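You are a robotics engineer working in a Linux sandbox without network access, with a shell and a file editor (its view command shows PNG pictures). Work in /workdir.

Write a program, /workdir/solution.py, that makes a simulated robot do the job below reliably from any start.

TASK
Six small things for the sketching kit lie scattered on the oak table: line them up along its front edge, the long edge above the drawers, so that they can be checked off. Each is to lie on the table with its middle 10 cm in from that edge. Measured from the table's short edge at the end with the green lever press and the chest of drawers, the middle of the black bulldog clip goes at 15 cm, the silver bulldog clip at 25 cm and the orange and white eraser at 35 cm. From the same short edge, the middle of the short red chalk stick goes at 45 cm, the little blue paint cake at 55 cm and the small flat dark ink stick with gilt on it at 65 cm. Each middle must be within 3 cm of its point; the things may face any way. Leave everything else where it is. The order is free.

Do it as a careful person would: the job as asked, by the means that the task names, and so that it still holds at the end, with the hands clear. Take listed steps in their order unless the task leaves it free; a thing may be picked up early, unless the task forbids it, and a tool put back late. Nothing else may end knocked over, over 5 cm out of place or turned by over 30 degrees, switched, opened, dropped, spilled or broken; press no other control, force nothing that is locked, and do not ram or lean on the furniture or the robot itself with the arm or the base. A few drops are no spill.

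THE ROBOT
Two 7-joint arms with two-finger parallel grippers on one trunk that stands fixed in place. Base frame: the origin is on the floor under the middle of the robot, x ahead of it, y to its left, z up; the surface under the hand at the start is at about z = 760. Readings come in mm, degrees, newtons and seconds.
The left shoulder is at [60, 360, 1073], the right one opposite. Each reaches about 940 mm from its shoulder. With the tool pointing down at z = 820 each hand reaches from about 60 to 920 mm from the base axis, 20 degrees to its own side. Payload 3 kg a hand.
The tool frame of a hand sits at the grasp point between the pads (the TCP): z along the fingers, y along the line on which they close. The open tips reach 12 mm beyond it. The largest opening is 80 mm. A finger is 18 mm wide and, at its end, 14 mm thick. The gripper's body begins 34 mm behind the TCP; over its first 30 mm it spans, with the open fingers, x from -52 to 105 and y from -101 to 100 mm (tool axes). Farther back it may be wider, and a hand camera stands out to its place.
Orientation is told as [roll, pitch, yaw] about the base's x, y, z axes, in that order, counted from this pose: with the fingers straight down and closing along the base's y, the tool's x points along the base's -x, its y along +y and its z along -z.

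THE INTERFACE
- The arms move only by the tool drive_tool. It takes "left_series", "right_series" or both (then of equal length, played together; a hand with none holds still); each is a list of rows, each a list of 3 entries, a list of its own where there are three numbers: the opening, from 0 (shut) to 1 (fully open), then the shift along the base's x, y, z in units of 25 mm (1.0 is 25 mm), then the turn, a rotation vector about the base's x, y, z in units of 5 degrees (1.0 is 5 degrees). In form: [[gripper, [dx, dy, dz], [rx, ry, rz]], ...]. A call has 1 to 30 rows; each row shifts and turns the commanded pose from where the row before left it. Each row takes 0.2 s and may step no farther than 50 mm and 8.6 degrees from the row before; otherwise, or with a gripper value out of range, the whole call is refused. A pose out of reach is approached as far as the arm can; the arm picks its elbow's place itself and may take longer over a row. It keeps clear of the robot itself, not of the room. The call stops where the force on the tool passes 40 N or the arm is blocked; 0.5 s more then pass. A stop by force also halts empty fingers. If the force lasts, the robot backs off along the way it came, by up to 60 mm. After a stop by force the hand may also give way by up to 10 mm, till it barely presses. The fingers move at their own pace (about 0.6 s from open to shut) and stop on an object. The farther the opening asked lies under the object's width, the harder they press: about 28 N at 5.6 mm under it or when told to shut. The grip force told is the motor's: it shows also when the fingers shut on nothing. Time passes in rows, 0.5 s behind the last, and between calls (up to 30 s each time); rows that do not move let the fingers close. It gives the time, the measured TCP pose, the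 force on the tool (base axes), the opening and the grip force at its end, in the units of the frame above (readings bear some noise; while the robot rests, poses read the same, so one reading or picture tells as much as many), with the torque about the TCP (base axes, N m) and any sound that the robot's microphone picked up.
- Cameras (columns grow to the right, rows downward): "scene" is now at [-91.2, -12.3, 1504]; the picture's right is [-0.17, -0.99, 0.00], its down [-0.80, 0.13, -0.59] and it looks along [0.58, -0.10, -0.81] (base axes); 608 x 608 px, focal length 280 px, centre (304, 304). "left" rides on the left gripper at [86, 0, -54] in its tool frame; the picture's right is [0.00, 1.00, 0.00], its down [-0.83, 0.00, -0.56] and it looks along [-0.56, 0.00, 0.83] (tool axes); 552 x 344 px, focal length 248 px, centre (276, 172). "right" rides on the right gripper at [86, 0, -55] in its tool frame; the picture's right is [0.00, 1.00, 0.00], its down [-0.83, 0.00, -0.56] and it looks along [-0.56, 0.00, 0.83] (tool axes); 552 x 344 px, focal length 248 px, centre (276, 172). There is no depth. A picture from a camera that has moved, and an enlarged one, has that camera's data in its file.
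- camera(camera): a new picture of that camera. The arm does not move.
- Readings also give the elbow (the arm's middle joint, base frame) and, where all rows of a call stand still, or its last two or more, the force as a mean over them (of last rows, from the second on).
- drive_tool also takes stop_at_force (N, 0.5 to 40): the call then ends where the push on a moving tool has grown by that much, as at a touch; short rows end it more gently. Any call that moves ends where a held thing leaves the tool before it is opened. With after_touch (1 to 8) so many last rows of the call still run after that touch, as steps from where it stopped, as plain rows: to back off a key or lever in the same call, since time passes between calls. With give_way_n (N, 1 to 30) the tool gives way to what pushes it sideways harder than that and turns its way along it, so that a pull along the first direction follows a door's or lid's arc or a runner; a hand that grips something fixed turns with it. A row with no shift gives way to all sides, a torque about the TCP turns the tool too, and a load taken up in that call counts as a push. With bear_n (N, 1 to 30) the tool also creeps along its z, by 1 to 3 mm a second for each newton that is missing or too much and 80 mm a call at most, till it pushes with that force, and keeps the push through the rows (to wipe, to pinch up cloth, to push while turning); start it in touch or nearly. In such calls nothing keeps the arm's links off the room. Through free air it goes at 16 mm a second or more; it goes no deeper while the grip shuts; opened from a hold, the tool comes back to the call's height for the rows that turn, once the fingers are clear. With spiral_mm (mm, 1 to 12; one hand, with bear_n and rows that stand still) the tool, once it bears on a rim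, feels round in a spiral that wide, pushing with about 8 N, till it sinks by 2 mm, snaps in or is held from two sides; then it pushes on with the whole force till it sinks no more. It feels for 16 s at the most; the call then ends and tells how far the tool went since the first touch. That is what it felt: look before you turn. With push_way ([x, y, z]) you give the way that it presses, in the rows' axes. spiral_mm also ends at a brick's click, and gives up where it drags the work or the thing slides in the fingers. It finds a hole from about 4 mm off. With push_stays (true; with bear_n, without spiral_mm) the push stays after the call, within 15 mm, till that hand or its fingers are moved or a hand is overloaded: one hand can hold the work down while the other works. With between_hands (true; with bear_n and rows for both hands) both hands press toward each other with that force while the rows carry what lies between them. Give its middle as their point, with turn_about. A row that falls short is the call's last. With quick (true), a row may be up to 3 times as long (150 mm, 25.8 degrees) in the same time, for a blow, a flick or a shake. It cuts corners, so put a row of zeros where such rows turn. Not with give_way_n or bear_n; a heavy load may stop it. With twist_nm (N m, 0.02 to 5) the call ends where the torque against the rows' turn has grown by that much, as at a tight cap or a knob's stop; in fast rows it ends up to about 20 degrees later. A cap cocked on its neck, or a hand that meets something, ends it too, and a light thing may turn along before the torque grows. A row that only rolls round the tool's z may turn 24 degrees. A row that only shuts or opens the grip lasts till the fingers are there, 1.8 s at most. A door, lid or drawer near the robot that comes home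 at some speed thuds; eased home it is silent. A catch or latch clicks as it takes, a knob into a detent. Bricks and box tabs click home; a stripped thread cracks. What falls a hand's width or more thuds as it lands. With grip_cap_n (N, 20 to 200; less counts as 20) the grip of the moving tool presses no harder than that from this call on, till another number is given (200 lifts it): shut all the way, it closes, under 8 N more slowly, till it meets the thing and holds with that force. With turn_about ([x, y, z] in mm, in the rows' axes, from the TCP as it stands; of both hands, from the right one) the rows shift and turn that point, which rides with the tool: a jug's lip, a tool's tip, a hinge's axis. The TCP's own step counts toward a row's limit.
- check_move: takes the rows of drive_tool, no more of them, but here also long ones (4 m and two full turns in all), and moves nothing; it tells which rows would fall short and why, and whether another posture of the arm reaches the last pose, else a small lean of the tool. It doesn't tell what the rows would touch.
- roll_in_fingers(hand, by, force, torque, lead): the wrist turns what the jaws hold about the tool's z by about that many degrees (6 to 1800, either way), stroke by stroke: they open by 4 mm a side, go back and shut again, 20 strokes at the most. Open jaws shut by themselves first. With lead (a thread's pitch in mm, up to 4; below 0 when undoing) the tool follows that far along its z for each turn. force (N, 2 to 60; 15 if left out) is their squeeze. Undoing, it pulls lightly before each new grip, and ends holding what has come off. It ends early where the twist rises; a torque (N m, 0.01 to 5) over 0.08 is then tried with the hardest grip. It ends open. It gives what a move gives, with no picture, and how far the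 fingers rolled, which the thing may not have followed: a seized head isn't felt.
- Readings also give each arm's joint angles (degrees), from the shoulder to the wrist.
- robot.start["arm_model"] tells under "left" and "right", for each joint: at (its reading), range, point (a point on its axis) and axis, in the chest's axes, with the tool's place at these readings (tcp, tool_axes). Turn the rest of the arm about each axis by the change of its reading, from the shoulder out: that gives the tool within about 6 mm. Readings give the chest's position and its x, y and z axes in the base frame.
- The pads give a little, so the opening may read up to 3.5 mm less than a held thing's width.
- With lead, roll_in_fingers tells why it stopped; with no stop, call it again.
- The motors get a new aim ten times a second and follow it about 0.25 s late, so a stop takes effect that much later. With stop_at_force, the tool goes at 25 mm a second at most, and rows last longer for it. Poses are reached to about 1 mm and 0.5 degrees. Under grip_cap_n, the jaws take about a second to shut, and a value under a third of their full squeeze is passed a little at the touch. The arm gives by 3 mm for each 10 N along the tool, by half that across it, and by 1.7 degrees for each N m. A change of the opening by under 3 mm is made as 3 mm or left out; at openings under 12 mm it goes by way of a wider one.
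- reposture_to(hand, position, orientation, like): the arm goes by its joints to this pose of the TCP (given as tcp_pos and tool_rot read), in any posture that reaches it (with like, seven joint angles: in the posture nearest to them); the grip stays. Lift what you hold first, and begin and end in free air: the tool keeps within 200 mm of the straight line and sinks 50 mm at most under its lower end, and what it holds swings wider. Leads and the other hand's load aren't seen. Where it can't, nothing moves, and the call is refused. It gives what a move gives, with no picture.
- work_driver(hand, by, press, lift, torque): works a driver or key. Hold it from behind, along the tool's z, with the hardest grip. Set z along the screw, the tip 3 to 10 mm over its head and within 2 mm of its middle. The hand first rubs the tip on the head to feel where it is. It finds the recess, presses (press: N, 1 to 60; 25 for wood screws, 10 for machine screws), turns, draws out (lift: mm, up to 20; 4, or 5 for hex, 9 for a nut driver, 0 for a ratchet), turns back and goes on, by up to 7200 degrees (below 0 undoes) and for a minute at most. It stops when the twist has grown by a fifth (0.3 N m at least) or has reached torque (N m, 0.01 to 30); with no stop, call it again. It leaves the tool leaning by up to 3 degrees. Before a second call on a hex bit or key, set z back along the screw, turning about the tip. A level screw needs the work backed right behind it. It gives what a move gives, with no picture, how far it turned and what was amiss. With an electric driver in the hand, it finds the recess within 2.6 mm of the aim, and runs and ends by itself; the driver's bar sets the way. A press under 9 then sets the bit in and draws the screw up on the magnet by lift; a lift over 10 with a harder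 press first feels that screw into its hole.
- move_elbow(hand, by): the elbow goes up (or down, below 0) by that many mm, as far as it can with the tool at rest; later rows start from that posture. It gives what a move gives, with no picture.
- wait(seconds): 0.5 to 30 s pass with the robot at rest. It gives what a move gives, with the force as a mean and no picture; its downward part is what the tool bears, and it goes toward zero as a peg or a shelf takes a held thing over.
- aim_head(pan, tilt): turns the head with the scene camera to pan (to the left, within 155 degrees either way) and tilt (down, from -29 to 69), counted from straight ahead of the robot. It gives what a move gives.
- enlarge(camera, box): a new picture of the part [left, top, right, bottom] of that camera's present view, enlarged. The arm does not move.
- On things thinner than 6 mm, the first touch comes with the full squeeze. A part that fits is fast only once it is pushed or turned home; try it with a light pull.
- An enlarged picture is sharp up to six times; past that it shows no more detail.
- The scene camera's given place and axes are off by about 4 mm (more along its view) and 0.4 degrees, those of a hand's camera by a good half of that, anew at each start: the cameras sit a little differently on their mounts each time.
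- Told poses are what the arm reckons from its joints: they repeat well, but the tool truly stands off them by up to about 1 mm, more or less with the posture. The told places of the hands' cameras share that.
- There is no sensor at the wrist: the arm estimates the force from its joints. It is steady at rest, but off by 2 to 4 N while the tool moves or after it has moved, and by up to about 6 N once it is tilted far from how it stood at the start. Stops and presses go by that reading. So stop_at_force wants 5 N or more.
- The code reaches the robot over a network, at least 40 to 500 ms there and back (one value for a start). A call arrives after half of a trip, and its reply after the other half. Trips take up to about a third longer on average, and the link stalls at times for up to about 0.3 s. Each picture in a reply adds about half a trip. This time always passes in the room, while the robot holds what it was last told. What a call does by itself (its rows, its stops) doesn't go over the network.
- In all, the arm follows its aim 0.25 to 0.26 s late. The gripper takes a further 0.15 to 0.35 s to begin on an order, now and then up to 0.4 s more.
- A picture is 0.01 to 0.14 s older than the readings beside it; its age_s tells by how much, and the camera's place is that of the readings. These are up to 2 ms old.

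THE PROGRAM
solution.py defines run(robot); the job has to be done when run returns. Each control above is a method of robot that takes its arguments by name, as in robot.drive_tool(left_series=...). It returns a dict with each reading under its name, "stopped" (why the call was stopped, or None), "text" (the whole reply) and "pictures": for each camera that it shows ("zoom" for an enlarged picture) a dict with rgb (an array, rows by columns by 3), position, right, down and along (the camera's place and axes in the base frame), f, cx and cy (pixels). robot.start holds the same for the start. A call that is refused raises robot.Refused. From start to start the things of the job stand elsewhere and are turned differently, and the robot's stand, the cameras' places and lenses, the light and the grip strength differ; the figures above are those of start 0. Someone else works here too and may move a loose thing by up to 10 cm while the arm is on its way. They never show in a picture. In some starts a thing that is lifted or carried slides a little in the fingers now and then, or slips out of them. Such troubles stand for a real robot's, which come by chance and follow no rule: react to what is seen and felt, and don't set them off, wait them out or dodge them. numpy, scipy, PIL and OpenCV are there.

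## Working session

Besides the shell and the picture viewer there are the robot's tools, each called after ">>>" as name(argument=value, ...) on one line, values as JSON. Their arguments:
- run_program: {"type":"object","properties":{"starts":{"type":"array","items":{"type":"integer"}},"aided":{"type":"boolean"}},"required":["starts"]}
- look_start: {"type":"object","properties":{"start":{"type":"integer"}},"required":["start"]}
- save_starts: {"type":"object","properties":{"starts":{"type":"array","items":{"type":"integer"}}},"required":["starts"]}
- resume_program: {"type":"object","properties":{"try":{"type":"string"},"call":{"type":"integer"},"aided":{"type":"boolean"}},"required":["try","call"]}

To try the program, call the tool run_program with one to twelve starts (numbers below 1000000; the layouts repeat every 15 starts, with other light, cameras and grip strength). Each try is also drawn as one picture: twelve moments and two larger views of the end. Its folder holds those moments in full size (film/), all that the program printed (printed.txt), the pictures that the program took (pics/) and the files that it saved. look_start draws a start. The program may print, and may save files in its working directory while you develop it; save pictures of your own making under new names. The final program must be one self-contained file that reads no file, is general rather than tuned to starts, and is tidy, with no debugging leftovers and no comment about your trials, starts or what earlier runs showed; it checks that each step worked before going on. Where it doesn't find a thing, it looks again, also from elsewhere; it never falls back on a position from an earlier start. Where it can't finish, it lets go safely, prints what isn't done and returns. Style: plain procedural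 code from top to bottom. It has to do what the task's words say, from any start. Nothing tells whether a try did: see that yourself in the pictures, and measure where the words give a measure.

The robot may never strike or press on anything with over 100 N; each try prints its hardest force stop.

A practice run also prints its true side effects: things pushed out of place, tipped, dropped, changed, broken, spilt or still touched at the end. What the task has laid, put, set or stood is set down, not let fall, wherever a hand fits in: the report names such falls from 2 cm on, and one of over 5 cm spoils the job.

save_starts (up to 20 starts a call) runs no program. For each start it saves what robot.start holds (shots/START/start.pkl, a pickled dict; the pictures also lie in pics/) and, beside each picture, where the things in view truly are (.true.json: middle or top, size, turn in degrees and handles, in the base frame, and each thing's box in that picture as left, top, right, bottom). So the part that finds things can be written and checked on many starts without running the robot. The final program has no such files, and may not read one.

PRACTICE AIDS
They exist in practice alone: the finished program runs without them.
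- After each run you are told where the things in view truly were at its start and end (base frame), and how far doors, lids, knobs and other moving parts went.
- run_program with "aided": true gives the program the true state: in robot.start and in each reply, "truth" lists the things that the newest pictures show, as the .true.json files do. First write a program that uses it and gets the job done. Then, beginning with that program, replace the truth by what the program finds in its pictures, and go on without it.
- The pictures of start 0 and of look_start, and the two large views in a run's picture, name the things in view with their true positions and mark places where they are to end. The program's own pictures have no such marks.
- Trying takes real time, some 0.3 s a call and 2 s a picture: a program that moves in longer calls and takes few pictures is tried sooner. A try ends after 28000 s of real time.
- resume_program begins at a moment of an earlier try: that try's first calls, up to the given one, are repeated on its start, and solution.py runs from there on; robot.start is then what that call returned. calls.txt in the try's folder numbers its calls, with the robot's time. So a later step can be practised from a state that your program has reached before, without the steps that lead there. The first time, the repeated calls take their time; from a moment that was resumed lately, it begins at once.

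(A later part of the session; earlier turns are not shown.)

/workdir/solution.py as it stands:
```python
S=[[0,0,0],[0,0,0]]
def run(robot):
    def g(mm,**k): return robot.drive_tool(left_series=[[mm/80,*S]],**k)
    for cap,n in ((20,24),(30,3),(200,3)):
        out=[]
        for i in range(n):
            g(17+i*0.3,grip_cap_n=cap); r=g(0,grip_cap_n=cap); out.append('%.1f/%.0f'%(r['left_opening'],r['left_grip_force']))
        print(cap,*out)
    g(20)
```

>>> resume_program(try="011_start15", call=152)

```text
start 15: the program ran to its end; ended at 375 s after 61 calls; force stops 0; side effects: none; picture: runs/013_start15/film.png
truly, at the start (base frame, mm): bulldog clip middle [527.0, -161.0, 765.0], turned -137.0 degrees; oak table front strip top [525.0, 400.0, 760.0], turned -90.0 degrees; bulldog clip middle [607.0, -361.0, 765.0], turned -133.0 degrees; eraser middle [562.0, 102.0, 766.0], turned -90.0 degrees; red chalk middle [595.0, 118.0, 764.0], turned -90.0 degrees; cobalt blue cake middle [619.0, 257.0, 764.0], turned -47.0 degrees; gilt ink stick middle [884.0, 274.0, 764.0], turned -90.0 degrees; embosser lever middle [767.0, -260.0, 969.0], turned to -0.0 degrees (shut 0.0, open 50.0); bulldog clip jaw middle [609.0, -358.0, 771.0], turned to -0.0 degrees (shut 0.0, open 32.0); blotted card middle [708.0, -290.0, 761.0], turned -87.0 degrees; embossing die middle [832.0, -260.0, 817.0], slid to 0.0 (shut 0.0, open 12.0); bulldog clip jaw middle [530.0, -159.0, 771.0], turned to -0.0 degrees (shut 0.0, open 32.0); quill pen middle [734.0, 389.0, 763.0], turned -91.0 degrees; brown pencil stub middle [746.0, 383.0, 762.0], turned -92.0 degrees; fine red brush middle [759.0, 389.0, 761.0], turned -91.0 degrees; dip pen middle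 [775.0, 378.0, 764.0], turned -90.0 degrees
truly, at the end (base frame, mm): bulldog clip middle [499.0, -251.0, 765.0], turned 179.0 degrees; oak table front strip top [525.0, 400.0, 760.0], turned -90.0 degrees; bulldog clip middle [496.0, -150.0, 765.0], turned 180.0 degrees; eraser middle [502.0, -51.0, 766.0], turned -90.0 degrees; red chalk middle [500.0, 50.0, 764.0], turned -92.0 degrees; cobalt blue cake middle [503.0, 148.0, 764.0], turned 0.0 degrees; gilt ink stick middle [873.0, 273.0, 764.0], turned -90.0 degrees; gamboge lump middle [836.0, 370.0, 776.0], turned -90.0 degrees; wooden cover middle [825.0, 381.0, 763.0], turned -90.0 degrees; slant palette middle [826.0, 383.0, 772.0], turned -90.0 degrees; slate inkstone middle [800.0, 165.0, 770.0], turned -90.0 degrees; brass drawer pull middle [885.0, 397.0, 779.0], turned to 0.0 degrees (shut 0.0, open 85.0); celadon water pot middle [950.0, 165.0, 787.0], turned -90.0 degrees; dip pen middle [775.0, 378.0, 764.0], turned -90.0 degrees; colour box drawer middle [948.0, 396.0, 771.0], slid to 0.0 (shut 0.0, open 110.0); fine red brush middle [759.0, 389.0, 761.0], turned -91.0 degrees
truly, parts that move: embosser lever turns from 0 (shut) to 50 (open) degrees: -0 at the start, -0 to -0 on the way, -0 at the end; bulldog clip jaw turns from 0 (shut) to 32 (open) degrees: -0 at the start, -0 to -0 on the way, -0 at the end; embossing die slides from 0 (shut) to 12 (open) mm: 0 at the start, 0 to 0 on the way, 0 at the end; bulldog clip jaw turns from 0 (shut) to 32 (open) degrees: -0 at the start, -0 to -0 on the way, -0 at the end; supply drawer slides from 0 (shut) to 320 (open) mm: 0 at the start, 0 to 0 on the way, 0 at the end; bulldog clip jaw turns from 0 (shut) to 32 (open) degrees: -0 at the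 start, -0 to -0 on the way, -0 at the end; bulldog clip jaw turns from 0 (shut) to 32 (open) degrees: -0 at the start, -0 to -0 on the way, -0 at the end; bulldog clip jaw turns from 0 (shut) to 32 (open) degrees: -0 at the start, -0 to -0 on the way, -0 at the end
20 9.8/23 9.8/22 9.8/24 9.8/23 9.8/22 9.9/18 9.8/24 9.9/19 9.9/18 9.8/25 9.8/23 9.9/22 9.9/23 9.8/23 9.9/22 9.8/22 9.9/22 9.8/23 9.9/21 9.9/18 10.0/18 9.9/18 9.8/24 9.8/24
30 9.8/27 9.8/27 9.8/27
200 9.5/44 9.5/44 9.5/44
```

```bash
cd /workdir && cat dev/full.py dev/trace.py > solution.py; python3 -c "import solution"
```

```text
(no output)
```

>>> run_program(starts=[30,31,32,33,34,35,36,37,38,39,40,41])

```text
start 30: the program ran to its end; ended at 360 s after 205 calls; force stops 1, the hardest at 40 N; side effects: none; picture: runs/014_start30/film.png
truly, at the start (base frame, mm): bulldog clip middle [527.0, -161.0, 765.0], turned -137.0 degrees; oak table front strip top [525.0, 400.0, 760.0], turned -90.0 degrees; bulldog clip middle [607.0, -361.0, 765.0], turned -133.0 degrees; eraser middle [562.0, 102.0, 766.0], turned -90.0 degrees; red chalk middle [595.0, 118.0, 764.0], turned -90.0 degrees; cobalt blue cake middle [619.0, 257.0, 764.0], turned -47.0 degrees; gilt ink stick middle [884.0, 274.0, 764.0], turned -90.0 degrees; embosser lever middle [767.0, -260.0, 969.0], turned to -0.0 degrees (shut 0.0, open 50.0); bulldog clip jaw middle [530.0, -159.0, 771.0], turned to -0.0 degrees (shut 0.0, open 32.0); blotted card middle [708.0, -290.0, 761.0], turned -87.0 degrees; bulldog clip jaw middle [609.0, -358.0, 771.0], turned to -0.0 degrees (shut 0.0, open 32.0); embossing die middle [832.0, -260.0, 817.0], slid to 0.0 (shut 0.0, open 12.0); small presentation card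 middle [805.0, -110.0, 761.0], turned -84.0 degrees; trial card middle [715.0, 15.0, 761.0], turned -94.0 degrees; seal paste lid middle [885.0, -30.0, 783.0], turned -90.0 degrees; pot of red seal paste middle [885.0, -30.0, 772.0], turned -90.0 degrees
truly, at the end (base frame, mm): bulldog clip middle [495.0, -250.0, 765.0], turned -179.0 degrees; oak table front strip top [525.0, 400.0, 760.0], turned -90.0 degrees; bulldog clip middle [496.0, -151.0, 765.0], turned 180.0 degrees; eraser middle [497.0, -50.0, 766.0], turned -90.0 degrees; red chalk middle [497.0, 51.0, 764.0], turned -90.0 degrees; cobalt blue cake middle [500.0, 150.0, 764.0], turned -1.0 degrees; gilt ink stick middle [499.0, 250.0, 764.0], turned -90.0 degrees; bulldog clip jaw middle [498.0, -250.0, 771.0], turned to -0.0 degrees (shut 0.0, open 32.0); bulldog clip jaw middle [499.0, -151.0, 771.0], turned to -0.0 degrees (shut 0.0, open 32.0); embosser lever middle [767.0, -260.0, 969.0], turned to -0.0 degrees (shut 0.0, open 50.0)
truly, parts that move: embosser lever turns from 0 (shut) to 50 (open) degrees: -0 at the start, -0 to -0 on the way, -0 at the end; bulldog clip jaw turns from 0 (shut) to 32 (open) degrees: -0 at the start, -0 to -0 on the way, -0 at the end; bulldog clip jaw turns from 0 (shut) to 32 (open) degrees: -0 at the start, -0 to -0 on the way, -0 at the end; embossing die slides from 0 (shut) to 12 (open) mm: 0 at the start, 0 to 0 on the way, 0 at the end; supply drawer slides from 0 (shut) to 320 (open) mm: 0 at the start, 0 to 0 on the way, 0 at the end; brass hook turns from 0 (shut) to 80 (open) degrees: -0 at the start, -0 to -0 on the way, -0 at the end; right ribbon tab turns from 0 (shut) to 50 (open) degrees: -1 at the start, -1 to -1 on the way, -1 at the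 end; colour box lid turns from 0 (shut) to 100 (open) degrees: -0 at the start, -0 to -0 on the way, -0 at the end
z 760.6 corner [396.9, -400.1] 0.00 {left=[0.0, 1.0, -0.5] right=[-2.0, -1.0, -3.5]} tries [1, 1, 1, 2, 1, 1] slides [0, 0, 0, 0, 0, 0] blocked [0, 0, 0, 0, 0, 0]
All six things are lined up.

start 31: the program ran to its end; ended at 324 s after 169 calls; force stops 0; side effects: none; picture: runs/014_start31/film.png
truly, at the start (base frame, mm): oak table front strip top [475.0, 450.0, 760.0], turned -90.0 degrees; bulldog clip middle [488.0, -290.0, 765.0], turned -81.0 degrees; eraser middle [553.0, 162.0, 766.0], turned -90.0 degrees; red chalk middle [525.0, 163.0, 764.0], turned -90.0 degrees; cobalt blue cake middle [513.0, 315.0, 764.0], turned 33.0 degrees; gilt ink stick middle [777.0, 336.0, 764.0], turned -90.0 degrees; bulldog clip jaw middle [495.0, -90.0, 771.0], turned to -0.0 degrees (shut 0.0, open 32.0); embosser lever middle [717.0, -210.0, 969.0], turned to -0.0 degrees (shut 0.0, open 50.0); bulldog clip jaw middle [488.0, -287.0, 771.0], turned to -0.0 degrees (shut 0.0, open 32.0); blotted card middle [658.0, -240.0, 761.0], turned -87.0 degrees; quill pen middle [684.0, 439.0, 763.0], turned -91.0 degrees; brown pencil stub middle [696.0, 433.0, 762.0], turned -92.0 degrees; embossing die middle [782.0, -210.0, 817.0], slid to 0.0 (shut 0.0, open 12.0); fine red brush middle [709.0, 439.0, 761.0], turned -91.0 degrees; dip pen middle [725.0, 428.0, 764.0], turned -90.0 degrees; small presentation card middle [755.0, -60.0, 761.0], turned -84.0 degrees
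truly, at the end (base frame, mm): bulldog clip middle [448.0, -202.0, 765.0], turned 0.0 degrees; oak table front strip top [475.0, 450.0, 760.0], turned -90.0 degrees; bulldog clip middle [450.0, -100.0, 765.0], turned -180.0 degrees; eraser middle [449.0, -1.0, 766.0], turned -90.0 degrees; red chalk middle [447.0, 100.0, 764.0], turned -88.0 degrees; cobalt blue cake middle [448.0, 199.0, 764.0], turned 0.0 degrees; gilt ink stick middle [448.0, 300.0, 764.0], turned -90.0 degrees; bulldog clip jaw middle [445.0, -202.0, 771.0], turned to -0.0 degrees (shut 0.0, open 32.0); embosser lever middle [717.0, -210.0, 969.0], turned to -0.0 degrees (shut 0.0, open 50.0); quill pen middle [684.0, 439.0, 763.0], turned -91.0 degrees; brown pencil stub middle [696.0, 433.0, 762.0], turned -92.0 degrees
truly, parts that move: bulldog clip jaw turns from 0 (shut) to 32 (open) degrees: -0 at the start, -0 to -0 on the way, -0 at the end; embosser lever turns from 0 (shut) to 50 (open) degrees: -0 at the start, -0 to -0 on the way, -0 at the end; bulldog clip jaw turns from 0 (shut) to 32 (open) degrees: -0 at the start, -0 to -0 on the way, -0 at the end; embossing die slides from 0 (shut) to 12 (open) mm: 0 at the start, 0 to 0 on the way, 0 at the end; supply drawer slides from 0 (shut) to 320 (open) mm: 0 at the start, 0 to 0 on the way, 0 at the end; bulldog clip jaw turns from 0 (shut) to 32 (open) degrees: -0 at the start, -0 to -0 on the way, -0 at the end; bulldog clip jaw turns from 0 (shut) to 32 (open) degrees: -0 at the start, -0 to -0 on the way, -0 at the end; bulldog clip jaw turns from 0 (shut) to 32 (open) degrees: -0 at the start, -0 to -0 on the way, -0 at the end
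z 760.1 corner [348.3, -350.6] 0.00 {left=[0.0, -2.0, -1.5] right=[1.0, 0.5, -4.0]} tries [1, 2, 1, 1, 1, 1] slides [0, 0, 0, 0, 0, 0] blocked [0, 0, 0, 0, 0, 0]
All six things are lined up.

start 32: the program ran to its end; ended at 442 s after 239 calls; force stops 0; side effects: none; picture: runs/014_start32/film.png
truly, at the start (base frame, mm): bulldog clip middle [519.0, -190.0, 765.0], turned -45.0 degrees; oak table front strip top [525.0, 350.0, 760.0], turned -90.0 degrees; bulldog clip middle [605.0, -274.0, 765.0], turned 171.0 degrees; eraser middle [636.0, 42.0, 766.0], turned -90.0 degrees; red chalk middle [477.0, 113.0, 764.0], turned -90.0 degrees; cobalt blue cake middle [551.0, 185.0, 764.0], turned 64.0 degrees; gilt ink stick middle [824.0, 254.0, 764.0], turned -90.0 degrees; bulldog clip jaw middle [517.0, -188.0, 771.0], turned to -0.0 degrees (shut 0.0, open 32.0); bulldog clip jaw middle [608.0, -274.0, 771.0], turned to -0.0 degrees (shut 0.0, open 32.0); quill pen middle [734.0, 339.0, 763.0], turned -91.0 degrees; brown pencil stub middle [746.0, 333.0, 762.0], turned -92.0 degrees; blotted card middle [708.0, -340.0, 761.0], turned -87.0 degrees; fine red brush middle [759.0, 339.0, 761.0], turned -91.0 degrees; dip pen middle [775.0, 328.0, 764.0], turned -90.0 degrees; slate inkstone middle [800.0, 115.0, 770.0], turned -90.0 degrees; slant palette middle [826.0, 333.0, 772.0], turned -90.0 degrees
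truly, at the end (base frame, mm): bulldog clip middle [498.0, -298.0, 765.0], turned 1.0 degrees; oak table front strip top [525.0, 350.0, 760.0], turned -90.0 degrees; bulldog clip middle [498.0, -200.0, 765.0], turned -180.0 degrees; eraser middle [494.0, -98.0, 766.0], turned 0.0 degrees; red chalk middle [496.0, 1.0, 764.0], turned -88.0 degrees; cobalt blue cake middle [497.0, 102.0, 764.0], turned 0.0 degrees; gilt ink stick middle [494.0, 202.0, 764.0], turned -90.0 degrees; bulldog clip jaw middle [495.0, -298.0, 771.0], turned to -0.0 degrees (shut 0.0, open 32.0); bulldog clip jaw middle [501.0, -200.0, 771.0], turned to -0.0 degrees (shut 0.0, open 32.0); embosser lever middle [767.0, -310.0, 969.0], turned to -0.0 degrees (shut 0.0, open 50.0)
truly, parts that move: bulldog clip jaw turns from 0 (shut) to 32 (open) degrees: -0 at the start, -0 to -0 on the way, -0 at the end; bulldog clip jaw turns from 0 (shut) to 32 (open) degrees: -0 at the start, -0 to -0 on the way, -0 at the end; embossing die slides from 0 (shut) to 12 (open) mm: 0 at the start, 0 to 0 on the way, 0 at the end; supply drawer slides from 0 (shut) to 320 (open) mm: 0 at the start, 0 to 0 on the way, 0 at the end; embosser lever turns from 0 (shut) to 50 (open) degrees: -0 at the start, -0 to -0 on the way, -0 at the end; bulldog clip jaw turns from 0 (shut) to 32 (open) degrees: -0 at the start, -0 to -0 on the way, -0 at the end; bulldog clip jaw turns from 0 (shut) to 32 (open) degrees: -0 at the start, -0 to -0 on the way, -0 at the end; bulldog clip jaw turns from 0 (shut) to 32 (open) degrees: -0 at the start, -0 to -0 on the way, -0 at the end
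z 760.1 corner [398.3, -449.0] 0.20 {left=[1.0, 1.5, -2.5] right=[-2.5, 0.0, 1.5]} tries [2, 3, 1, 1, 1, 3] slides [0, 0, 0, 0, 0, 1] blocked [0, 0, 0, 0, 0, 0]
All six things are lined up.

start 33: the program ran to its end; ended at 279 s after 148 calls; force stops 0; side effects: none; picture: runs/014_start33/film.png
truly, at the start (base frame, mm): bulldog clip middle [520.0, -114.0, 765.0], turned -125.0 degrees; oak table front strip top [475.0, 350.0, 760.0], turned -90.0 degrees; bulldog clip middle [539.0, -343.0, 765.0], turned -27.0 degrees; eraser middle [599.0, 44.0, 766.0], turned -90.0 degrees; red chalk middle [571.0, -45.0, 764.0], turned -90.0 degrees; cobalt blue cake middle [562.0, 103.0, 764.0], turned 57.0 degrees; gilt ink stick middle [768.0, 225.0, 764.0], turned -90.0 degrees; embosser lever middle [717.0, -310.0, 969.0], turned to -0.0 degrees (shut 0.0, open 50.0); bulldog clip jaw middle [536.0, -342.0, 771.0], turned to -0.0 degrees (shut 0.0, open 32.0); blotted card middle [658.0, -340.0, 761.0], turned -87.0 degrees; bulldog clip jaw middle [522.0, -111.0, 771.0], turned to -0.0 degrees (shut 0.0, open 32.0); embossing die middle [782.0, -310.0, 817.0], slid to 0.0 (shut 0.0, open 12.0); quill pen middle [684.0, 339.0, 763.0], turned -91.0 degrees; brown pencil stub middle [696.0, 333.0, 762.0], turned -92.0 degrees; fine red brush middle [709.0, 339.0, 761.0], turned -91.0 degrees; dip pen middle [725.0, 328.0, 764.0], turned -90.0 degrees
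truly, at the end (base frame, mm): bulldog clip middle [453.0, -301.0, 765.0], turned 180.0 degrees; oak table front strip top [475.0, 350.0, 760.0], turned -90.0 degrees; bulldog clip middle [450.0, -200.0, 765.0], turned 0.0 degrees; eraser middle [452.0, -100.0, 766.0], turned 0.0 degrees; red chalk middle [450.0, 0.0, 764.0], turned -89.0 degrees; cobalt blue cake middle [450.0, 100.0, 764.0], turned 0.0 degrees; gilt ink stick middle [449.0, 200.0, 764.0], turned -90.0 degrees; bulldog clip jaw middle [456.0, -301.0, 771.0], turned to -0.0 degrees (shut 0.0, open 32.0); embosser lever middle [717.0, -310.0, 969.0], turned to -0.0 degrees (shut 0.0, open 50.0); bulldog clip jaw middle [447.0, -200.0, 771.0], turned to -0.0 degrees (shut 0.0, open 32.0); blotted card middle [658.0, -340.0, 761.0], turned -87.0 degrees; quill pen middle [684.0, 339.0, 763.0], turned -91.0 degrees
truly, parts that move: embosser lever turns from 0 (shut) to 50 (open) degrees: -0 at the start, -0 to -0 on the way, -0 at the end; bulldog clip jaw turns from 0 (shut) to 32 (open) degrees: -0 at the start, -0 to -0 on the way, -0 at the end; bulldog clip jaw turns from 0 (shut) to 32 (open) degrees: -0 at the start, -0 to -0 on the way, -0 at the end; embossing die slides from 0 (shut) to 12 (open) mm: 0 at the start, 0 to 0 on the way, 0 at the end; bulldog clip jaw turns from 0 (shut) to 32 (open) degrees: -0 at the start, -0 to -0 on the way, -0 at the end; supply drawer slides from 0 (shut) to 320 (open) mm: 0 at the start, 0 to 0 on the way, 0 at the end; bulldog clip jaw turns from 0 (shut) to 32 (open) degrees: -0 at the start, -0 to -0 on the way, -0 at the end; bulldog clip jaw turns from 0 (shut) to 32 (open) degrees: -0 at the start, -0 to -0 on the way, -0 at the end
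z 760.1 corner [349.1, -450.9] 0.00 {left=[-2.0, -3.0, 2.0] right=[-2.0, 0.0, 4.0]} tries [1, 1, 1, 1, 1, 1] slides [0, 0, 0, 0, 0, 0] blocked [0, 0, 0, 0, 0, 0]
All six things are lined up.

start 34: the program ran to its end; ended at 358 s after 193 calls; force stops 0; side effects: none; picture: runs/014_start34/film.png
truly, at the start (base frame, mm): oak table front strip top [475.0, 350.0, 760.0], turned -90.0 degrees; bulldog clip middle [559.0, -350.0, 765.0], turned 147.0 degrees; eraser middle [597.0, 77.0, 766.0], turned -90.0 degrees; red chalk middle [536.0, 27.0, 764.0], turned -90.0 degrees; cobalt blue cake middle [554.0, 132.0, 764.0], turned -5.0 degrees; gilt ink stick middle [815.0, 223.0, 764.0], turned -90.0 degrees; embosser lever middle [717.0, -310.0, 969.0], turned to -0.0 degrees (shut 0.0, open 50.0); bulldog clip jaw middle [505.0, -211.0, 771.0], turned to -0.0 degrees (shut 0.0, open 32.0); bulldog clip jaw middle [562.0, -352.0, 771.0], turned to -0.0 degrees (shut 0.0, open 32.0); blotted card middle [658.0, -340.0, 761.0], turned -87.0 degrees; slate inkstone middle [750.0, 115.0, 770.0], turned -90.0 degrees; embossing die middle [782.0, -310.0, 817.0], slid to 0.0 (shut 0.0, open 12.0); trial card middle [665.0, -35.0, 761.0], turned -94.0 degrees; quill pen middle [684.0, 339.0, 763.0], turned -91.0 degrees; brown pencil stub middle [696.0, 333.0, 762.0], turned -92.0 degrees; fine red brush middle [709.0, 339.0, 761.0], turned -91.0 degrees
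truly, at the end (base frame, mm): bulldog clip middle [449.0, -301.0, 765.0], turned 0.0 degrees; oak table front strip top [475.0, 350.0, 760.0], turned -90.0 degrees; bulldog clip middle [449.0, -203.0, 765.0], turned 179.0 degrees; eraser middle [446.0, -102.0, 766.0], turned 0.0 degrees; red chalk middle [451.0, -2.0, 764.0], turned -88.0 degrees; cobalt blue cake middle [451.0, 96.0, 764.0], turned -1.0 degrees; gilt ink stick middle [450.0, 196.0, 764.0], turned -89.0 degrees; bulldog clip jaw middle [446.0, -301.0, 771.0], turned to -0.0 degrees (shut 0.0, open 32.0); embosser lever middle [717.0, -310.0, 969.0], turned to -0.0 degrees (shut 0.0, open 50.0); bulldog clip jaw middle [452.0, -203.0, 771.0], turned to -0.0 degrees (shut 0.0, open 32.0); blotted card middle [658.0, -340.0, 761.0], turned -87.0 degrees; quill pen middle [684.0, 339.0, 763.0], turned -91.0 degrees
truly, parts that move: embosser lever turns from 0 (shut) to 50 (open) degrees: -0 at the start, -0 to -0 on the way, -0 at the end; bulldog clip jaw turns from 0 (shut) to 32 (open) degrees: -0 at the start, -0 to -0 on the way, -0 at the end; bulldog clip jaw turns from 0 (shut) to 32 (open) degrees: -0 at the start, -0 to -0 on the way, -0 at the end; embossing die slides from 0 (shut) to 12 (open) mm: 0 at the start, 0 to 0 on the way, 0 at the end; supply drawer slides from 0 (shut) to 320 (open) mm: 0 at the start, 0 to 0 on the way, 0 at the end; bulldog clip jaw turns from 0 (shut) to 32 (open) degrees: -0 at the start, -0 to -0 on the way, -0 at the end; bulldog clip jaw turns from 0 (shut) to 32 (open) degrees: -0 at the start, -0 to -0 on the way, -0 at the end; bulldog clip jaw turns from 0 (shut) to 32 (open) degrees: -0 at the start, -0 to -0 on the way, -0 at the end
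z 760.1 corner [350.1, -452.8] 0.00 {left=[1.0, -0.5, 0.0] right=[3.5, -0.5, -5.0]} tries [1, 2, 1, 2, 1, 1] slides [0, 0, 0, 0, 0, 0] blocked [0, 0, 0, 0, 0, 0]
All six things are lined up.

start 35: the program ran to its end; ended at 279 s after 148 calls; force stops 0; side effects: none; picture: runs/014_start35/film.png
truly, at the start (base frame, mm): bulldog clip middle [483.0, -186.0, 765.0], turned -25.0 degrees; oak table front strip top [475.0, 350.0, 760.0], turned -90.0 degrees; bulldog clip middle [496.0, -405.0, 765.0], turned 24.0 degrees; eraser middle [511.0, 36.0, 766.0], turned -90.0 degrees; red chalk middle [537.0, -123.0, 764.0], turned -90.0 degrees; cobalt blue cake middle [541.0, 185.0, 764.0], turned -53.0 degrees; gilt ink stick middle [810.0, 207.0, 764.0], turned -90.0 degrees; embosser lever middle [717.0, -310.0, 969.0], turned to -0.0 degrees (shut 0.0, open 50.0); bulldog clip jaw middle [493.0, -407.0, 771.0], turned to -0.0 degrees (shut 0.0, open 32.0); blotted card middle [658.0, -340.0, 761.0], turned -87.0 degrees; bulldog clip jaw middle [480.0, -185.0, 771.0], turned to -0.0 degrees (shut 0.0, open 32.0); embossing die middle [782.0, -310.0, 817.0], slid to 0.0 (shut 0.0, open 12.0); quill pen middle [684.0, 339.0, 763.0], turned -91.0 degrees; brown pencil stub middle [696.0, 333.0, 762.0], turned -92.0 degrees; fine red brush middle [709.0, 339.0, 761.0], turned -91.0 degrees; dip pen middle [725.0, 328.0, 764.0], turned -90.0 degrees
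truly, at the end (base frame, mm): bulldog clip middle [449.0, -301.0, 765.0], turned 0.0 degrees; oak table front strip top [475.0, 350.0, 760.0], turned -90.0 degrees; bulldog clip middle [449.0, -200.0, 765.0], turned 0.0 degrees; eraser middle [447.0, -102.0, 766.0], turned 180.0 degrees; red chalk middle [449.0, 1.0, 764.0], turned -89.0 degrees; cobalt blue cake middle [448.0, 97.0, 764.0], turned -1.0 degrees; gilt ink stick middle [448.0, 199.0, 764.0], turned -90.0 degrees; bulldog clip jaw middle [446.0, -301.0, 771.0], turned to -0.0 degrees (shut 0.0, open 32.0); embosser lever middle [717.0, -310.0, 969.0], turned to -0.0 degrees (shut 0.0, open 50.0); bulldog clip jaw middle [446.0, -200.0, 771.0], turned to -0.0 degrees (shut 0.0, open 32.0); blotted card middle [658.0, -340.0, 761.0], turned -87.0 degrees; quill pen middle [684.0, 339.0, 763.0], turned -91.0 degrees
truly, parts that move: embosser lever turns from 0 (shut) to 50 (open) degrees: -0 at the start, -0 to -0 on the way, -0 at the end; bulldog clip jaw turns from 0 (shut) to 32 (open) degrees: -0 at the start, -0 to -0 on the way, -0 at the end; bulldog clip jaw turns from 0 (shut) to 32 (open) degrees: -0 at the start, -0 to -0 on the way, -0 at the end; embossing die slides from 0 (shut) to 12 (open) mm: 0 at the start, 0 to 0 on the way, 0 at the end; supply drawer slides from 0 (shut) to 320 (open) mm: 0 at the start, 0 to 0 on the way, 0 at the end; bulldog clip jaw turns from 0 (shut) to 32 (open) degrees: -0 at the start, -0 to -0 on the way, -0 at the end; bulldog clip jaw turns from 0 (shut) to 32 (open) degrees: -0 at the start, -0 to -0 on the way, -0 at the end; bulldog clip jaw turns from 0 (shut) to 32 (open) degrees: -0 at the start, -0 to -0 on the way, -0 at the end
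z 760.0 corner [348.5, -450.4] 0.00 {left=[-3.0, -2.0, -2.0] right=[0.0, 1.0, 0.0]} tries [1, 1, 1, 1, 1, 1] slides [0, 0, 0, 0, 0, 0] blocked [0, 0, 0, 0, 0, 0]
All six things are lined up.

start 36: the program ran to its end; ended at 335 s after 190 calls; force stops 1, the hardest at 40 N; side effects: none; picture: runs/014_start36/film.png
truly, at the start (base frame, mm): bulldog clip middle [624.0, -267.0, 765.0], turned -133.0 degrees; oak table front strip top [525.0, 350.0, 760.0], turned -90.0 degrees; bulldog clip middle [552.0, -385.0, 765.0], turned 34.0 degrees; eraser middle [625.0, 70.0, 766.0], turned -90.0 degrees; red chalk middle [568.0, 62.0, 764.0], turned -90.0 degrees; cobalt blue cake middle [615.0, 124.0, 764.0], turned -171.0 degrees; gilt ink stick middle [838.0, 248.0, 764.0], turned -90.0 degrees; embosser lever middle [767.0, -310.0, 969.0], turned to -0.0 degrees (shut 0.0, open 50.0); bulldog clip jaw middle [549.0, -387.0, 771.0], turned to -0.0 degrees (shut 0.0, open 32.0); bulldog clip jaw middle [626.0, -264.0, 771.0], turned to -0.0 degrees (shut 0.0, open 32.0); slate inkstone middle [800.0, 115.0, 770.0], turned -90.0 degrees; trial card middle [715.0, -35.0, 761.0], turned -94.0 degrees; blotted card middle [708.0, -340.0, 761.0], turned -87.0 degrees; quill pen middle [734.0, 339.0, 763.0], turned -91.0 degrees; brown pencil stub middle [746.0, 333.0, 762.0], turned -92.0 degrees; fine red brush middle [759.0, 339.0, 761.0], turned -91.0 degrees
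truly, at the end (base frame, mm): bulldog clip middle [495.0, -299.0, 765.0], turned -179.0 degrees; oak table front strip top [525.0, 350.0, 760.0], turned -90.0 degrees; bulldog clip middle [499.0, -199.0, 765.0], turned 0.0 degrees; eraser middle [499.0, -99.0, 766.0], turned -1.0 degrees; red chalk middle [498.0, 0.0, 764.0], turned -89.0 degrees; cobalt blue cake middle [499.0, 99.0, 764.0], turned 180.0 degrees; gilt ink stick middle [500.0, 200.0, 764.0], turned -91.0 degrees; bulldog clip jaw middle [498.0, -299.0, 771.0], turned to -0.0 degrees (shut 0.0, open 32.0); bulldog clip jaw middle [496.0, -199.0, 771.0], turned to -0.0 degrees (shut 0.0, open 32.0); embosser lever middle [767.0, -310.0, 969.0], turned to -0.0 degrees (shut 0.0, open 50.0)
truly, parts that move: embosser lever turns from 0 (shut) to 50 (open) degrees: -0 at the start, -0 to -0 on the way, -0 at the end; bulldog clip jaw turns from 0 (shut) to 32 (open) degrees: -0 at the start, -0 to -0 on the way, -0 at the end; bulldog clip jaw turns from 0 (shut) to 32 (open) degrees: -0 at the start, -0 to -0 on the way, -0 at the end; embossing die slides from 0 (shut) to 12 (open) mm: 0 at the start, 0 to 0 on the way, 0 at the end; supply drawer slides from 0 (shut) to 320 (open) mm: 0 at the start, 0 to 0 on the way, 0 at the end; bulldog clip jaw turns from 0 (shut) to 32 (open) degrees: -0 at the start, -0 to -0 on the way, -0 at the end; right ribbon tab turns from 0 (shut) to 50 (open) degrees: -1 at the start, -1 to -1 on the way, -1 at the end; bulldog clip jaw turns from 0 (shut) to 32 (open) degrees: -0 at the start, -0 to -0 on the way, -0 at the end
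z 760.2 corner [396.7, -449.4] -0.20 {left=[-0.5, 1.0, 2.5] right=[-1.5, -1.5, -2.0]} tries [3, 1, 1, 1, 1, 3] slides [0, 0, 0, 0, 0, 1] blocked [0, 0, 0, 0, 0, 0]
All six things are lined up.

start 37: the program ran to its end; ended at 290 s after 165 calls; force stops 0; side effects: none; picture: runs/014_start37/film.png
truly, at the start (base frame, mm): bulldog clip middle [606.0, -191.0, 765.0], turned 151.0 degrees; oak table front strip top [525.0, 350.0, 760.0], turned -90.0 degrees; bulldog clip middle [633.0, -376.0, 765.0], turned 17.0 degrees; eraser middle [627.0, 108.0, 766.0], turned -90.0 degrees; red chalk middle [591.0, 51.0, 764.0], turned -90.0 degrees; cobalt blue cake middle [629.0, 172.0, 764.0], turned -90.0 degrees; gilt ink stick middle [828.0, 241.0, 764.0], turned -90.0 degrees; embosser lever middle [767.0, -310.0, 969.0], turned to -0.0 degrees (shut 0.0, open 50.0); bulldog clip jaw middle [609.0, -193.0, 771.0], turned to -0.0 degrees (shut 0.0, open 32.0); bulldog clip jaw middle [630.0, -376.0, 771.0], turned to -0.0 degrees (shut 0.0, open 32.0); quill pen middle [734.0, 339.0, 763.0], turned -91.0 degrees; brown pencil stub middle [746.0, 333.0, 762.0], turned -92.0 degrees; blotted card middle [708.0, -340.0, 761.0], turned -87.0 degrees; fine red brush middle [759.0, 339.0, 761.0], turned -91.0 degrees; slate inkstone middle [800.0, 115.0, 770.0], turned -90.0 degrees; dip pen middle [775.0, 328.0, 764.0], turned -90.0 degrees
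truly, at the end (base frame, mm): bulldog clip middle [497.0, -300.0, 765.0], turned -180.0 degrees; oak table front strip top [525.0, 350.0, 760.0], turned -90.0 degrees; bulldog clip middle [497.0, -198.0, 765.0], turned 0.0 degrees; eraser middle [497.0, -100.0, 766.0], turned -1.0 degrees; red chalk middle [496.0, 0.0, 764.0], turned -90.0 degrees; cobalt blue cake middle [498.0, 100.0, 764.0], turned 0.0 degrees; gilt ink stick middle [496.0, 200.0, 764.0], turned -90.0 degrees; bulldog clip jaw middle [500.0, -300.0, 771.0], turned to -0.0 degrees (shut 0.0, open 32.0); bulldog clip jaw middle [494.0, -198.0, 771.0], turned to -0.0 degrees (shut 0.0, open 32.0); embosser lever middle [767.0, -310.0, 969.0], turned to -0.0 degrees (shut 0.0, open 50.0)
truly, parts that move: embosser lever turns from 0 (shut) to 50 (open) degrees: -0 at the start, -0 to -0 on the way, -0 at the end; bulldog clip jaw turns from 0 (shut) to 32 (open) degrees: -0 at the start, -0 to -0 on the way, -0 at the end; bulldog clip jaw turns from 0 (shut) to 32 (open) degrees: -0 at the start, -0 to -0 on the way, -0 at the end; embossing die slides from 0 (shut) to 12 (open) mm: 0 at the start, 0 to 0 on the way, 0 at the end; bulldog clip jaw turns from 0 (shut) to 32 (open) degrees: -0 at the start, -0 to -0 on the way, -0 at the end; supply drawer slides from 0 (shut) to 320 (open) mm: 0 at the start, 0 to 0 on the way, 0 at the end; bulldog clip jaw turns from 0 (shut) to 32 (open) degrees: -0 at the start, -0 to -0 on the way, -0 at the end; bulldog clip jaw turns from 0 (shut) to 32 (open) degrees: -0 at the start, -0 to -0 on the way, -0 at the end
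z 759.7 corner [396.7, -449.1] 0.00 {left=[0.5, -3.5, -3.0] right=[-1.0, -1.5, -1.5]} tries [1, 1, 1, 1, 1, 2] slides [0, 0, 0, 0, 0, 1] blocked [0, 0, 0, 0, 0, 0]
All six things are lined up.

start 38: the program ran to its end; ended at 299 s after 148 calls; force stops 0; side effects: none; picture: runs/014_start38/film.png
truly, at the start (base frame, mm): bulldog clip middle [481.0, -192.0, 765.0], turned 169.0 degrees; oak table front strip top [475.0, 350.0, 760.0], turned -90.0 degrees; bulldog clip middle [532.0, -380.0, 765.0], turned 3.0 degrees; eraser middle [541.0, 31.0, 766.0], turned -90.0 degrees; red chalk middle [594.0, -141.0, 764.0], turned -90.0 degrees; cobalt blue cake middle [543.0, 146.0, 764.0], turned -77.0 degrees; gilt ink stick middle [820.0, 210.0, 764.0], turned -90.0 degrees; embosser lever middle [717.0, -310.0, 969.0], turned to -0.0 degrees (shut 0.0, open 50.0); bulldog clip jaw middle [529.0, -380.0, 771.0], turned to -0.0 degrees (shut 0.0, open 32.0); blotted card middle [658.0, -340.0, 761.0], turned -87.0 degrees; embossing die middle [782.0, -310.0, 817.0], slid to 0.0 (shut 0.0, open 12.0); quill pen middle [684.0, 339.0, 763.0], turned -91.0 degrees; brown pencil stub middle [696.0, 333.0, 762.0], turned -92.0 degrees; fine red brush middle [709.0, 339.0, 761.0], turned -91.0 degrees; dip pen middle [725.0, 328.0, 764.0], turned -90.0 degrees; bulldog clip jaw middle [484.0, -192.0, 771.0], turned to -0.0 degrees (shut 0.0, open 32.0)
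truly, at the end (base frame, mm): bulldog clip middle [448.0, -300.0, 765.0], turned -180.0 degrees; oak table front strip top [475.0, 350.0, 760.0], turned -90.0 degrees; bulldog clip middle [450.0, -200.0, 765.0], turned 1.0 degrees; eraser middle [450.0, -100.0, 766.0], turned -179.0 degrees; red chalk middle [449.0, 0.0, 764.0], turned -88.0 degrees; cobalt blue cake middle [450.0, 101.0, 764.0], turned 0.0 degrees; gilt ink stick middle [450.0, 200.0, 764.0], turned -90.0 degrees; bulldog clip jaw middle [451.0, -300.0, 771.0], turned to -0.0 degrees (shut 0.0, open 32.0); embosser lever middle [717.0, -310.0, 969.0], turned to -0.0 degrees (shut 0.0, open 50.0); bulldog clip jaw middle [447.0, -200.0, 771.0], turned to -0.0 degrees (shut 0.0, open 32.0); blotted card middle [658.0, -340.0, 761.0], turned -87.0 degrees; quill pen middle [684.0, 339.0, 763.0], turned -91.0 degrees
truly, parts that move: embosser lever turns from 0 (shut) to 50 (open) degrees: -0 at the start, -0 to -0 on the way, -0 at the end; bulldog clip jaw turns from 0 (shut) to 32 (open) degrees: -0 at the start, -0 to -0 on the way, -0 at the end; embossing die slides from 0 (shut) to 12 (open) mm: 0 at the start, 0 to 0 on the way, 0 at the end; bulldog clip jaw turns from 0 (shut) to 32 (open) degrees: -0 at the start, -0 to -0 on the way, -0 at the end; supply drawer slides from 0 (shut) to 320 (open) mm: 0 at the start, 0 to 0 on the way, 0 at the end; bulldog clip jaw turns from 0 (shut) to 32 (open) degrees: -0 at the start, -0 to -0 on the way, -0 at the end; bulldog clip jaw turns from 0 (shut) to 32 (open) degrees: -0 at the start, -0 to -0 on the way, -0 at the end; bulldog clip jaw turns from 0 (shut) to 32 (open) degrees: -0 at the start, -0 to -0 on the way, -0 at the end
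z 760.1 corner [349.6, -449.1] 0.00 {left=[1.0, -0.5, -3.0] right=[2.5, -1.0, 4.0]} tries [1, 1, 1, 1, 1, 1] slides [0, 0, 0, 0, 0, 0] blocked [0, 0, 0, 0, 0, 0]
All six things are lined up.

start 39: the program ran to its end; ended at 348 s after 160 calls; force stops 0; side effects: none; picture: runs/014_start39/film.png
truly, at the start (base frame, mm): bulldog clip middle [421.0, -266.0, 765.0], turned 58.0 degrees; oak table front strip top [425.0, 300.0, 760.0], turned -90.0 degrees; bulldog clip middle [476.0, -452.0, 765.0], turned 54.0 degrees; eraser middle [482.0, 16.0, 766.0], turned -90.0 degrees; red chalk middle [340.0, -6.0, 764.0], turned -90.0 degrees; cobalt blue cake middle [494.0, 133.0, 764.0], turned 42.0 degrees; gilt ink stick middle [644.0, 158.0, 764.0], turned -90.0 degrees; embosser lever middle [667.0, -360.0, 969.0], turned to -0.0 degrees (shut 0.0, open 50.0); slate inkstone middle [700.0, 65.0, 770.0], turned -90.0 degrees; bulldog clip jaw middle [474.0, -455.0, 771.0], turned to -0.0 degrees (shut 0.0, open 32.0); trial card middle [615.0, -85.0, 761.0], turned -94.0 degrees; blotted card middle [608.0, -390.0, 761.0], turned -87.0 degrees; bulldog clip jaw middle [419.0, -269.0, 771.0], turned to -0.0 degrees (shut 0.0, open 32.0); embossing die middle [732.0, -360.0, 817.0], slid to 0.0 (shut 0.0, open 12.0); right ribbon tab middle [728.0, 216.0, 763.0], turned to -1.0 degrees (shut 0.0, open 50.0); brown pencil stub middle [646.0, 283.0, 762.0], turned -92.0 degrees
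truly, at the end (base frame, mm): bulldog clip middle [401.0, -351.0, 765.0], turned 0.0 degrees; oak table front strip top [425.0, 300.0, 760.0], turned -90.0 degrees; bulldog clip middle [399.0, -250.0, 765.0], turned 0.0 degrees; eraser middle [399.0, -151.0, 766.0], turned -180.0 degrees; red chalk middle [400.0, -50.0, 764.0], turned -89.0 degrees; cobalt blue cake middle [402.0, 50.0, 764.0], turned 0.0 degrees; gilt ink stick middle [401.0, 149.0, 764.0], turned -90.0 degrees; embosser lever middle [667.0, -360.0, 969.0], turned to -0.0 degrees (shut 0.0, open 50.0); bulldog clip jaw middle [398.0, -351.0, 771.0], turned to -0.0 degrees (shut 0.0, open 32.0); bulldog clip jaw middle [396.0, -250.0, 771.0], turned to -0.0 degrees (shut 0.0, open 32.0); blotted card middle [608.0, -390.0, 761.0], turned -87.0 degrees; quill pen middle [634.0, 289.0, 763.0], turned -91.0 degrees; watercolour block middle [632.0, 585.0, 765.0], turned -87.0 degrees; brown pencil stub middle [646.0, 283.0, 762.0], turned -92.0 degrees; embossing die middle [732.0, -360.0, 817.0], slid to 0.0 (shut 0.0, open 12.0); fine red brush middle [659.0, 289.0, 761.0], turned -91.0 degrees
truly, parts that move: embosser lever turns from 0 (shut) to 50 (open) degrees: -0 at the start, -0 to -0 on the way, -0 at the end; bulldog clip jaw turns from 0 (shut) to 32 (open) degrees: -0 at the start, -0 to -0 on the way, -0 at the end; bulldog clip jaw turns from 0 (shut) to 32 (open) degrees: -0 at the start, -0 to -0 on the way, -0 at the end; embossing die slides from 0 (shut) to 12 (open) mm: 0 at the start, 0 to 0 on the way, 0 at the end; right ribbon tab turns from 0 (shut) to 50 (open) degrees: -1 at the start, -1 to -1 on the way, -1 at the end; supply drawer slides from 0 (shut) to 320 (open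) mm: 0 at the start, 0 to 0 on the way, 0 at the end; bulldog clip jaw turns from 0 (shut) to 32 (open) degrees: -0 at the start, -0 to -0 on the way, -0 at the end; bulldog clip jaw turns from 0 (shut) to 32 (open) degrees: -0 at the start, -0 to -0 on the way, -0 at the end
z 760.1 corner [299.8, -500.0] 0.00 {left=[-0.5, -1.0, -3.0] right=[-1.5, 1.0, -5.0]} tries [1, 1, 1, 2, 1, 1] slides [0, 0, 0, 0, 0, 0] blocked [0, 0, 0, 0, 0, 0]
All six things are lined up.

start 40: the program ran to its end; ended at 277 s after 148 calls; force stops 0; side effects: none; picture: runs/014_start40/film.png
truly, at the start (base frame, mm): bulldog clip middle [469.0, -147.0, 765.0], turned -145.0 degrees; oak table front strip top [425.0, 400.0, 760.0], turned -90.0 degrees; bulldog clip middle [495.0, -215.0, 765.0], turned -155.0 degrees; eraser middle [479.0, 216.0, 766.0], turned -90.0 degrees; red chalk middle [446.0, 132.0, 764.0], turned -90.0 degrees; cobalt blue cake middle [536.0, 202.0, 764.0], turned -112.0 degrees; gilt ink stick middle [614.0, 283.0, 764.0], turned -90.0 degrees; bulldog clip jaw middle [472.0, -145.0, 771.0], turned to -0.0 degrees (shut 0.0, open 32.0); bulldog clip jaw middle [498.0, -214.0, 771.0], turned to -0.0 degrees (shut 0.0, open 32.0); embosser lever middle [667.0, -260.0, 969.0], turned to -0.0 degrees (shut 0.0, open 50.0); trial card middle [615.0, 15.0, 761.0], turned -94.0 degrees; slate inkstone middle [700.0, 165.0, 770.0], turned -90.0 degrees; blotted card middle [608.0, -290.0, 761.0], turned -87.0 degrees; quill pen middle [634.0, 389.0, 763.0], turned -91.0 degrees; brown pencil stub middle [646.0, 383.0, 762.0], turned -92.0 degrees; fine red brush middle [659.0, 389.0, 761.0], turned -91.0 degrees
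truly, at the end (base frame, mm): bulldog clip middle [399.0, -250.0, 765.0], turned 180.0 degrees; oak table front strip top [425.0, 400.0, 760.0], turned -90.0 degrees; bulldog clip middle [400.0, -150.0, 765.0], turned 180.0 degrees; eraser middle [395.0, -49.0, 766.0], turned 0.0 degrees; red chalk middle [397.0, 51.0, 764.0], turned -90.0 degrees; cobalt blue cake middle [396.0, 154.0, 764.0], turned 0.0 degrees; gilt ink stick middle [398.0, 252.0, 764.0], turned -90.0 degrees; embosser lever middle [667.0, -260.0, 969.0], turned to -0.0 degrees (shut 0.0, open 50.0); bulldog clip jaw middle [402.0, -250.0, 771.0], turned to -0.0 degrees (shut 0.0, open 32.0); quill pen middle [634.0, 389.0, 763.0], turned -91.0 degrees; blotted card middle [608.0, -290.0, 761.0], turned -87.0 degrees; brown pencil stub middle [646.0, 383.0, 762.0], turned -92.0 degrees; bulldog clip jaw middle [403.0, -150.0, 771.0], turned to -0.0 degrees (shut 0.0, open 32.0); fine red brush middle [659.0, 389.0, 761.0], turned -91.0 degrees; dip pen middle [675.0, 378.0, 764.0], turned -90.0 degrees
truly, parts that move: bulldog clip jaw turns from 0 (shut) to 32 (open) degrees: -0 at the start, -0 to -0 on the way, -0 at the end; bulldog clip jaw turns from 0 (shut) to 32 (open) degrees: -0 at the start, -0 to -0 on the way, -0 at the end; embosser lever turns from 0 (shut) to 50 (open) degrees: -0 at the start, -0 to -0 on the way, -0 at the end; embossing die slides from 0 (shut) to 12 (open) mm: 0 at the start, 0 to 0 on the way, 0 at the end; supply drawer slides from 0 (shut) to 320 (open) mm: 0 at the start, 0 to 0 on the way, 0 at the end; bulldog clip jaw turns from 0 (shut) to 32 (open) degrees: -0 at the start, -0 to -0 on the way, -0 at the end; bulldog clip jaw turns from 0 (shut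) to 32 (open) degrees: -0 at the start, -0 to -0 on the way, -0 at the end; bulldog clip jaw turns from 0 (shut) to 32 (open) degrees: -0 at the start, -0 to -0 on the way, -0 at the end
z 760.2 corner [298.7, -400.0] 0.00 {left=[1.5, 1.0, -3.5] right=[0.0, -0.5, -2.5]} tries [1, 1, 1, 1, 1, 1] slides [0, 0, 0, 0, 0, 0] blocked [0, 0, 0, 0, 0, 0]
All six things are lined up.

start 41: the program ran to its end; ended at 294 s after 160 calls; force stops 0; side effects: none; picture: runs/014_start41/film.png
truly, at the start (base frame, mm): bulldog clip middle [504.0, -125.0, 765.0], turned -155.0 degrees; oak table front strip top [425.0, 350.0, 760.0], turned -90.0 degrees; bulldog clip middle [512.0, -233.0, 765.0], turned 87.0 degrees; eraser middle [519.0, 164.0, 766.0], turned -90.0 degrees; red chalk middle [429.0, 85.0, 764.0], turned -90.0 degrees; cobalt blue cake middle [450.0, 195.0, 764.0], turned 89.0 degrees; gilt ink stick middle [609.0, 246.0, 764.0], turned -90.0 degrees; embosser lever middle [667.0, -310.0, 969.0], turned to -0.0 degrees (shut 0.0, open 50.0); bulldog clip jaw middle [512.0, -236.0, 771.0], turned to -0.0 degrees (shut 0.0, open 32.0); blotted card middle [608.0, -340.0, 761.0], turned -87.0 degrees; bulldog clip jaw middle [507.0, -124.0, 771.0], turned to -0.0 degrees (shut 0.0, open 32.0); quill pen middle [634.0, 339.0, 763.0], turned -91.0 degrees; embossing die middle [732.0, -310.0, 817.0], slid to 0.0 (shut 0.0, open 12.0); brown pencil stub middle [646.0, 333.0, 762.0], turned -92.0 degrees; fine red brush middle [659.0, 339.0, 761.0], turned -91.0 degrees; dip pen middle [675.0, 328.0, 764.0], turned -90.0 degrees
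truly, at the end (base frame, mm): bulldog clip middle [402.0, -301.0, 765.0], turned -180.0 degrees; oak table front strip top [425.0, 350.0, 760.0], turned -90.0 degrees; bulldog clip middle [399.0, -198.0, 765.0], turned 0.0 degrees; eraser middle [398.0, -98.0, 766.0], turned 0.0 degrees; red chalk middle [399.0, 2.0, 764.0], turned -88.0 degrees; cobalt blue cake middle [401.0, 100.0, 764.0], turned -180.0 degrees; gilt ink stick middle [401.0, 200.0, 764.0], turned -90.0 degrees; embosser lever middle [667.0, -310.0, 969.0], turned to -0.0 degrees (shut 0.0, open 50.0); bulldog clip jaw middle [405.0, -301.0, 771.0], turned to -0.0 degrees (shut 0.0, open 32.0); bulldog clip jaw middle [396.0, -198.0, 771.0], turned to -0.0 degrees (shut 0.0, open 32.0); blotted card middle [608.0, -340.0, 761.0], turned -87.0 degrees; quill pen middle [634.0, 339.0, 763.0], turned -91.0 degrees; brown pencil stub middle [646.0, 333.0, 762.0], turned -92.0 degrees; fine red brush middle [659.0, 339.0, 761.0], turned -91.0 degrees; dip pen middle [675.0, 328.0, 764.0], turned -90.0 degrees
truly, parts that move: embosser lever turns from 0 (shut) to 50 (open) degrees: -0 at the start, -0 to -0 on the way, -0 at the end; bulldog clip jaw turns from 0 (shut) to 32 (open) degrees: -0 at the start, -0 to -0 on the way, -0 at the end; bulldog clip jaw turns from 0 (shut) to 32 (open) degrees: -0 at the start, -0 to -0 on the way, -0 at the end; embossing die slides from 0 (shut) to 12 (open) mm: 0 at the start, 0 to 0 on the way, 0 at the end; bulldog clip jaw turns from 0 (shut) to 32 (open) degrees: -0 at the start, -0 to -0 on the way, -0 at the end; supply drawer slides from 0 (shut) to 320 (open) mm: 0 at the start, 0 to 0 on the way, 0 at the end; right ribbon tab turns from 0 (shut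) to 50 (open) degrees: -1 at the start, -1 to -1 on the way, -1 at the end; bulldog clip jaw turns from 0 (shut) to 32 (open) degrees: -0 at the start, -0 to -0 on the way, -0 at the end
z 760.4 corner [300.6, -449.0] 0.00 {left=[-0.5, -1.0, -1.5] right=[2.0, 2.0, 0.0]} tries [1, 1, 1, 1, 2, 1] slides [0, 0, 0, 0, 0, 0] blocked [0, 0, 0, 0, 0, 0]
All six things are lined up.
```

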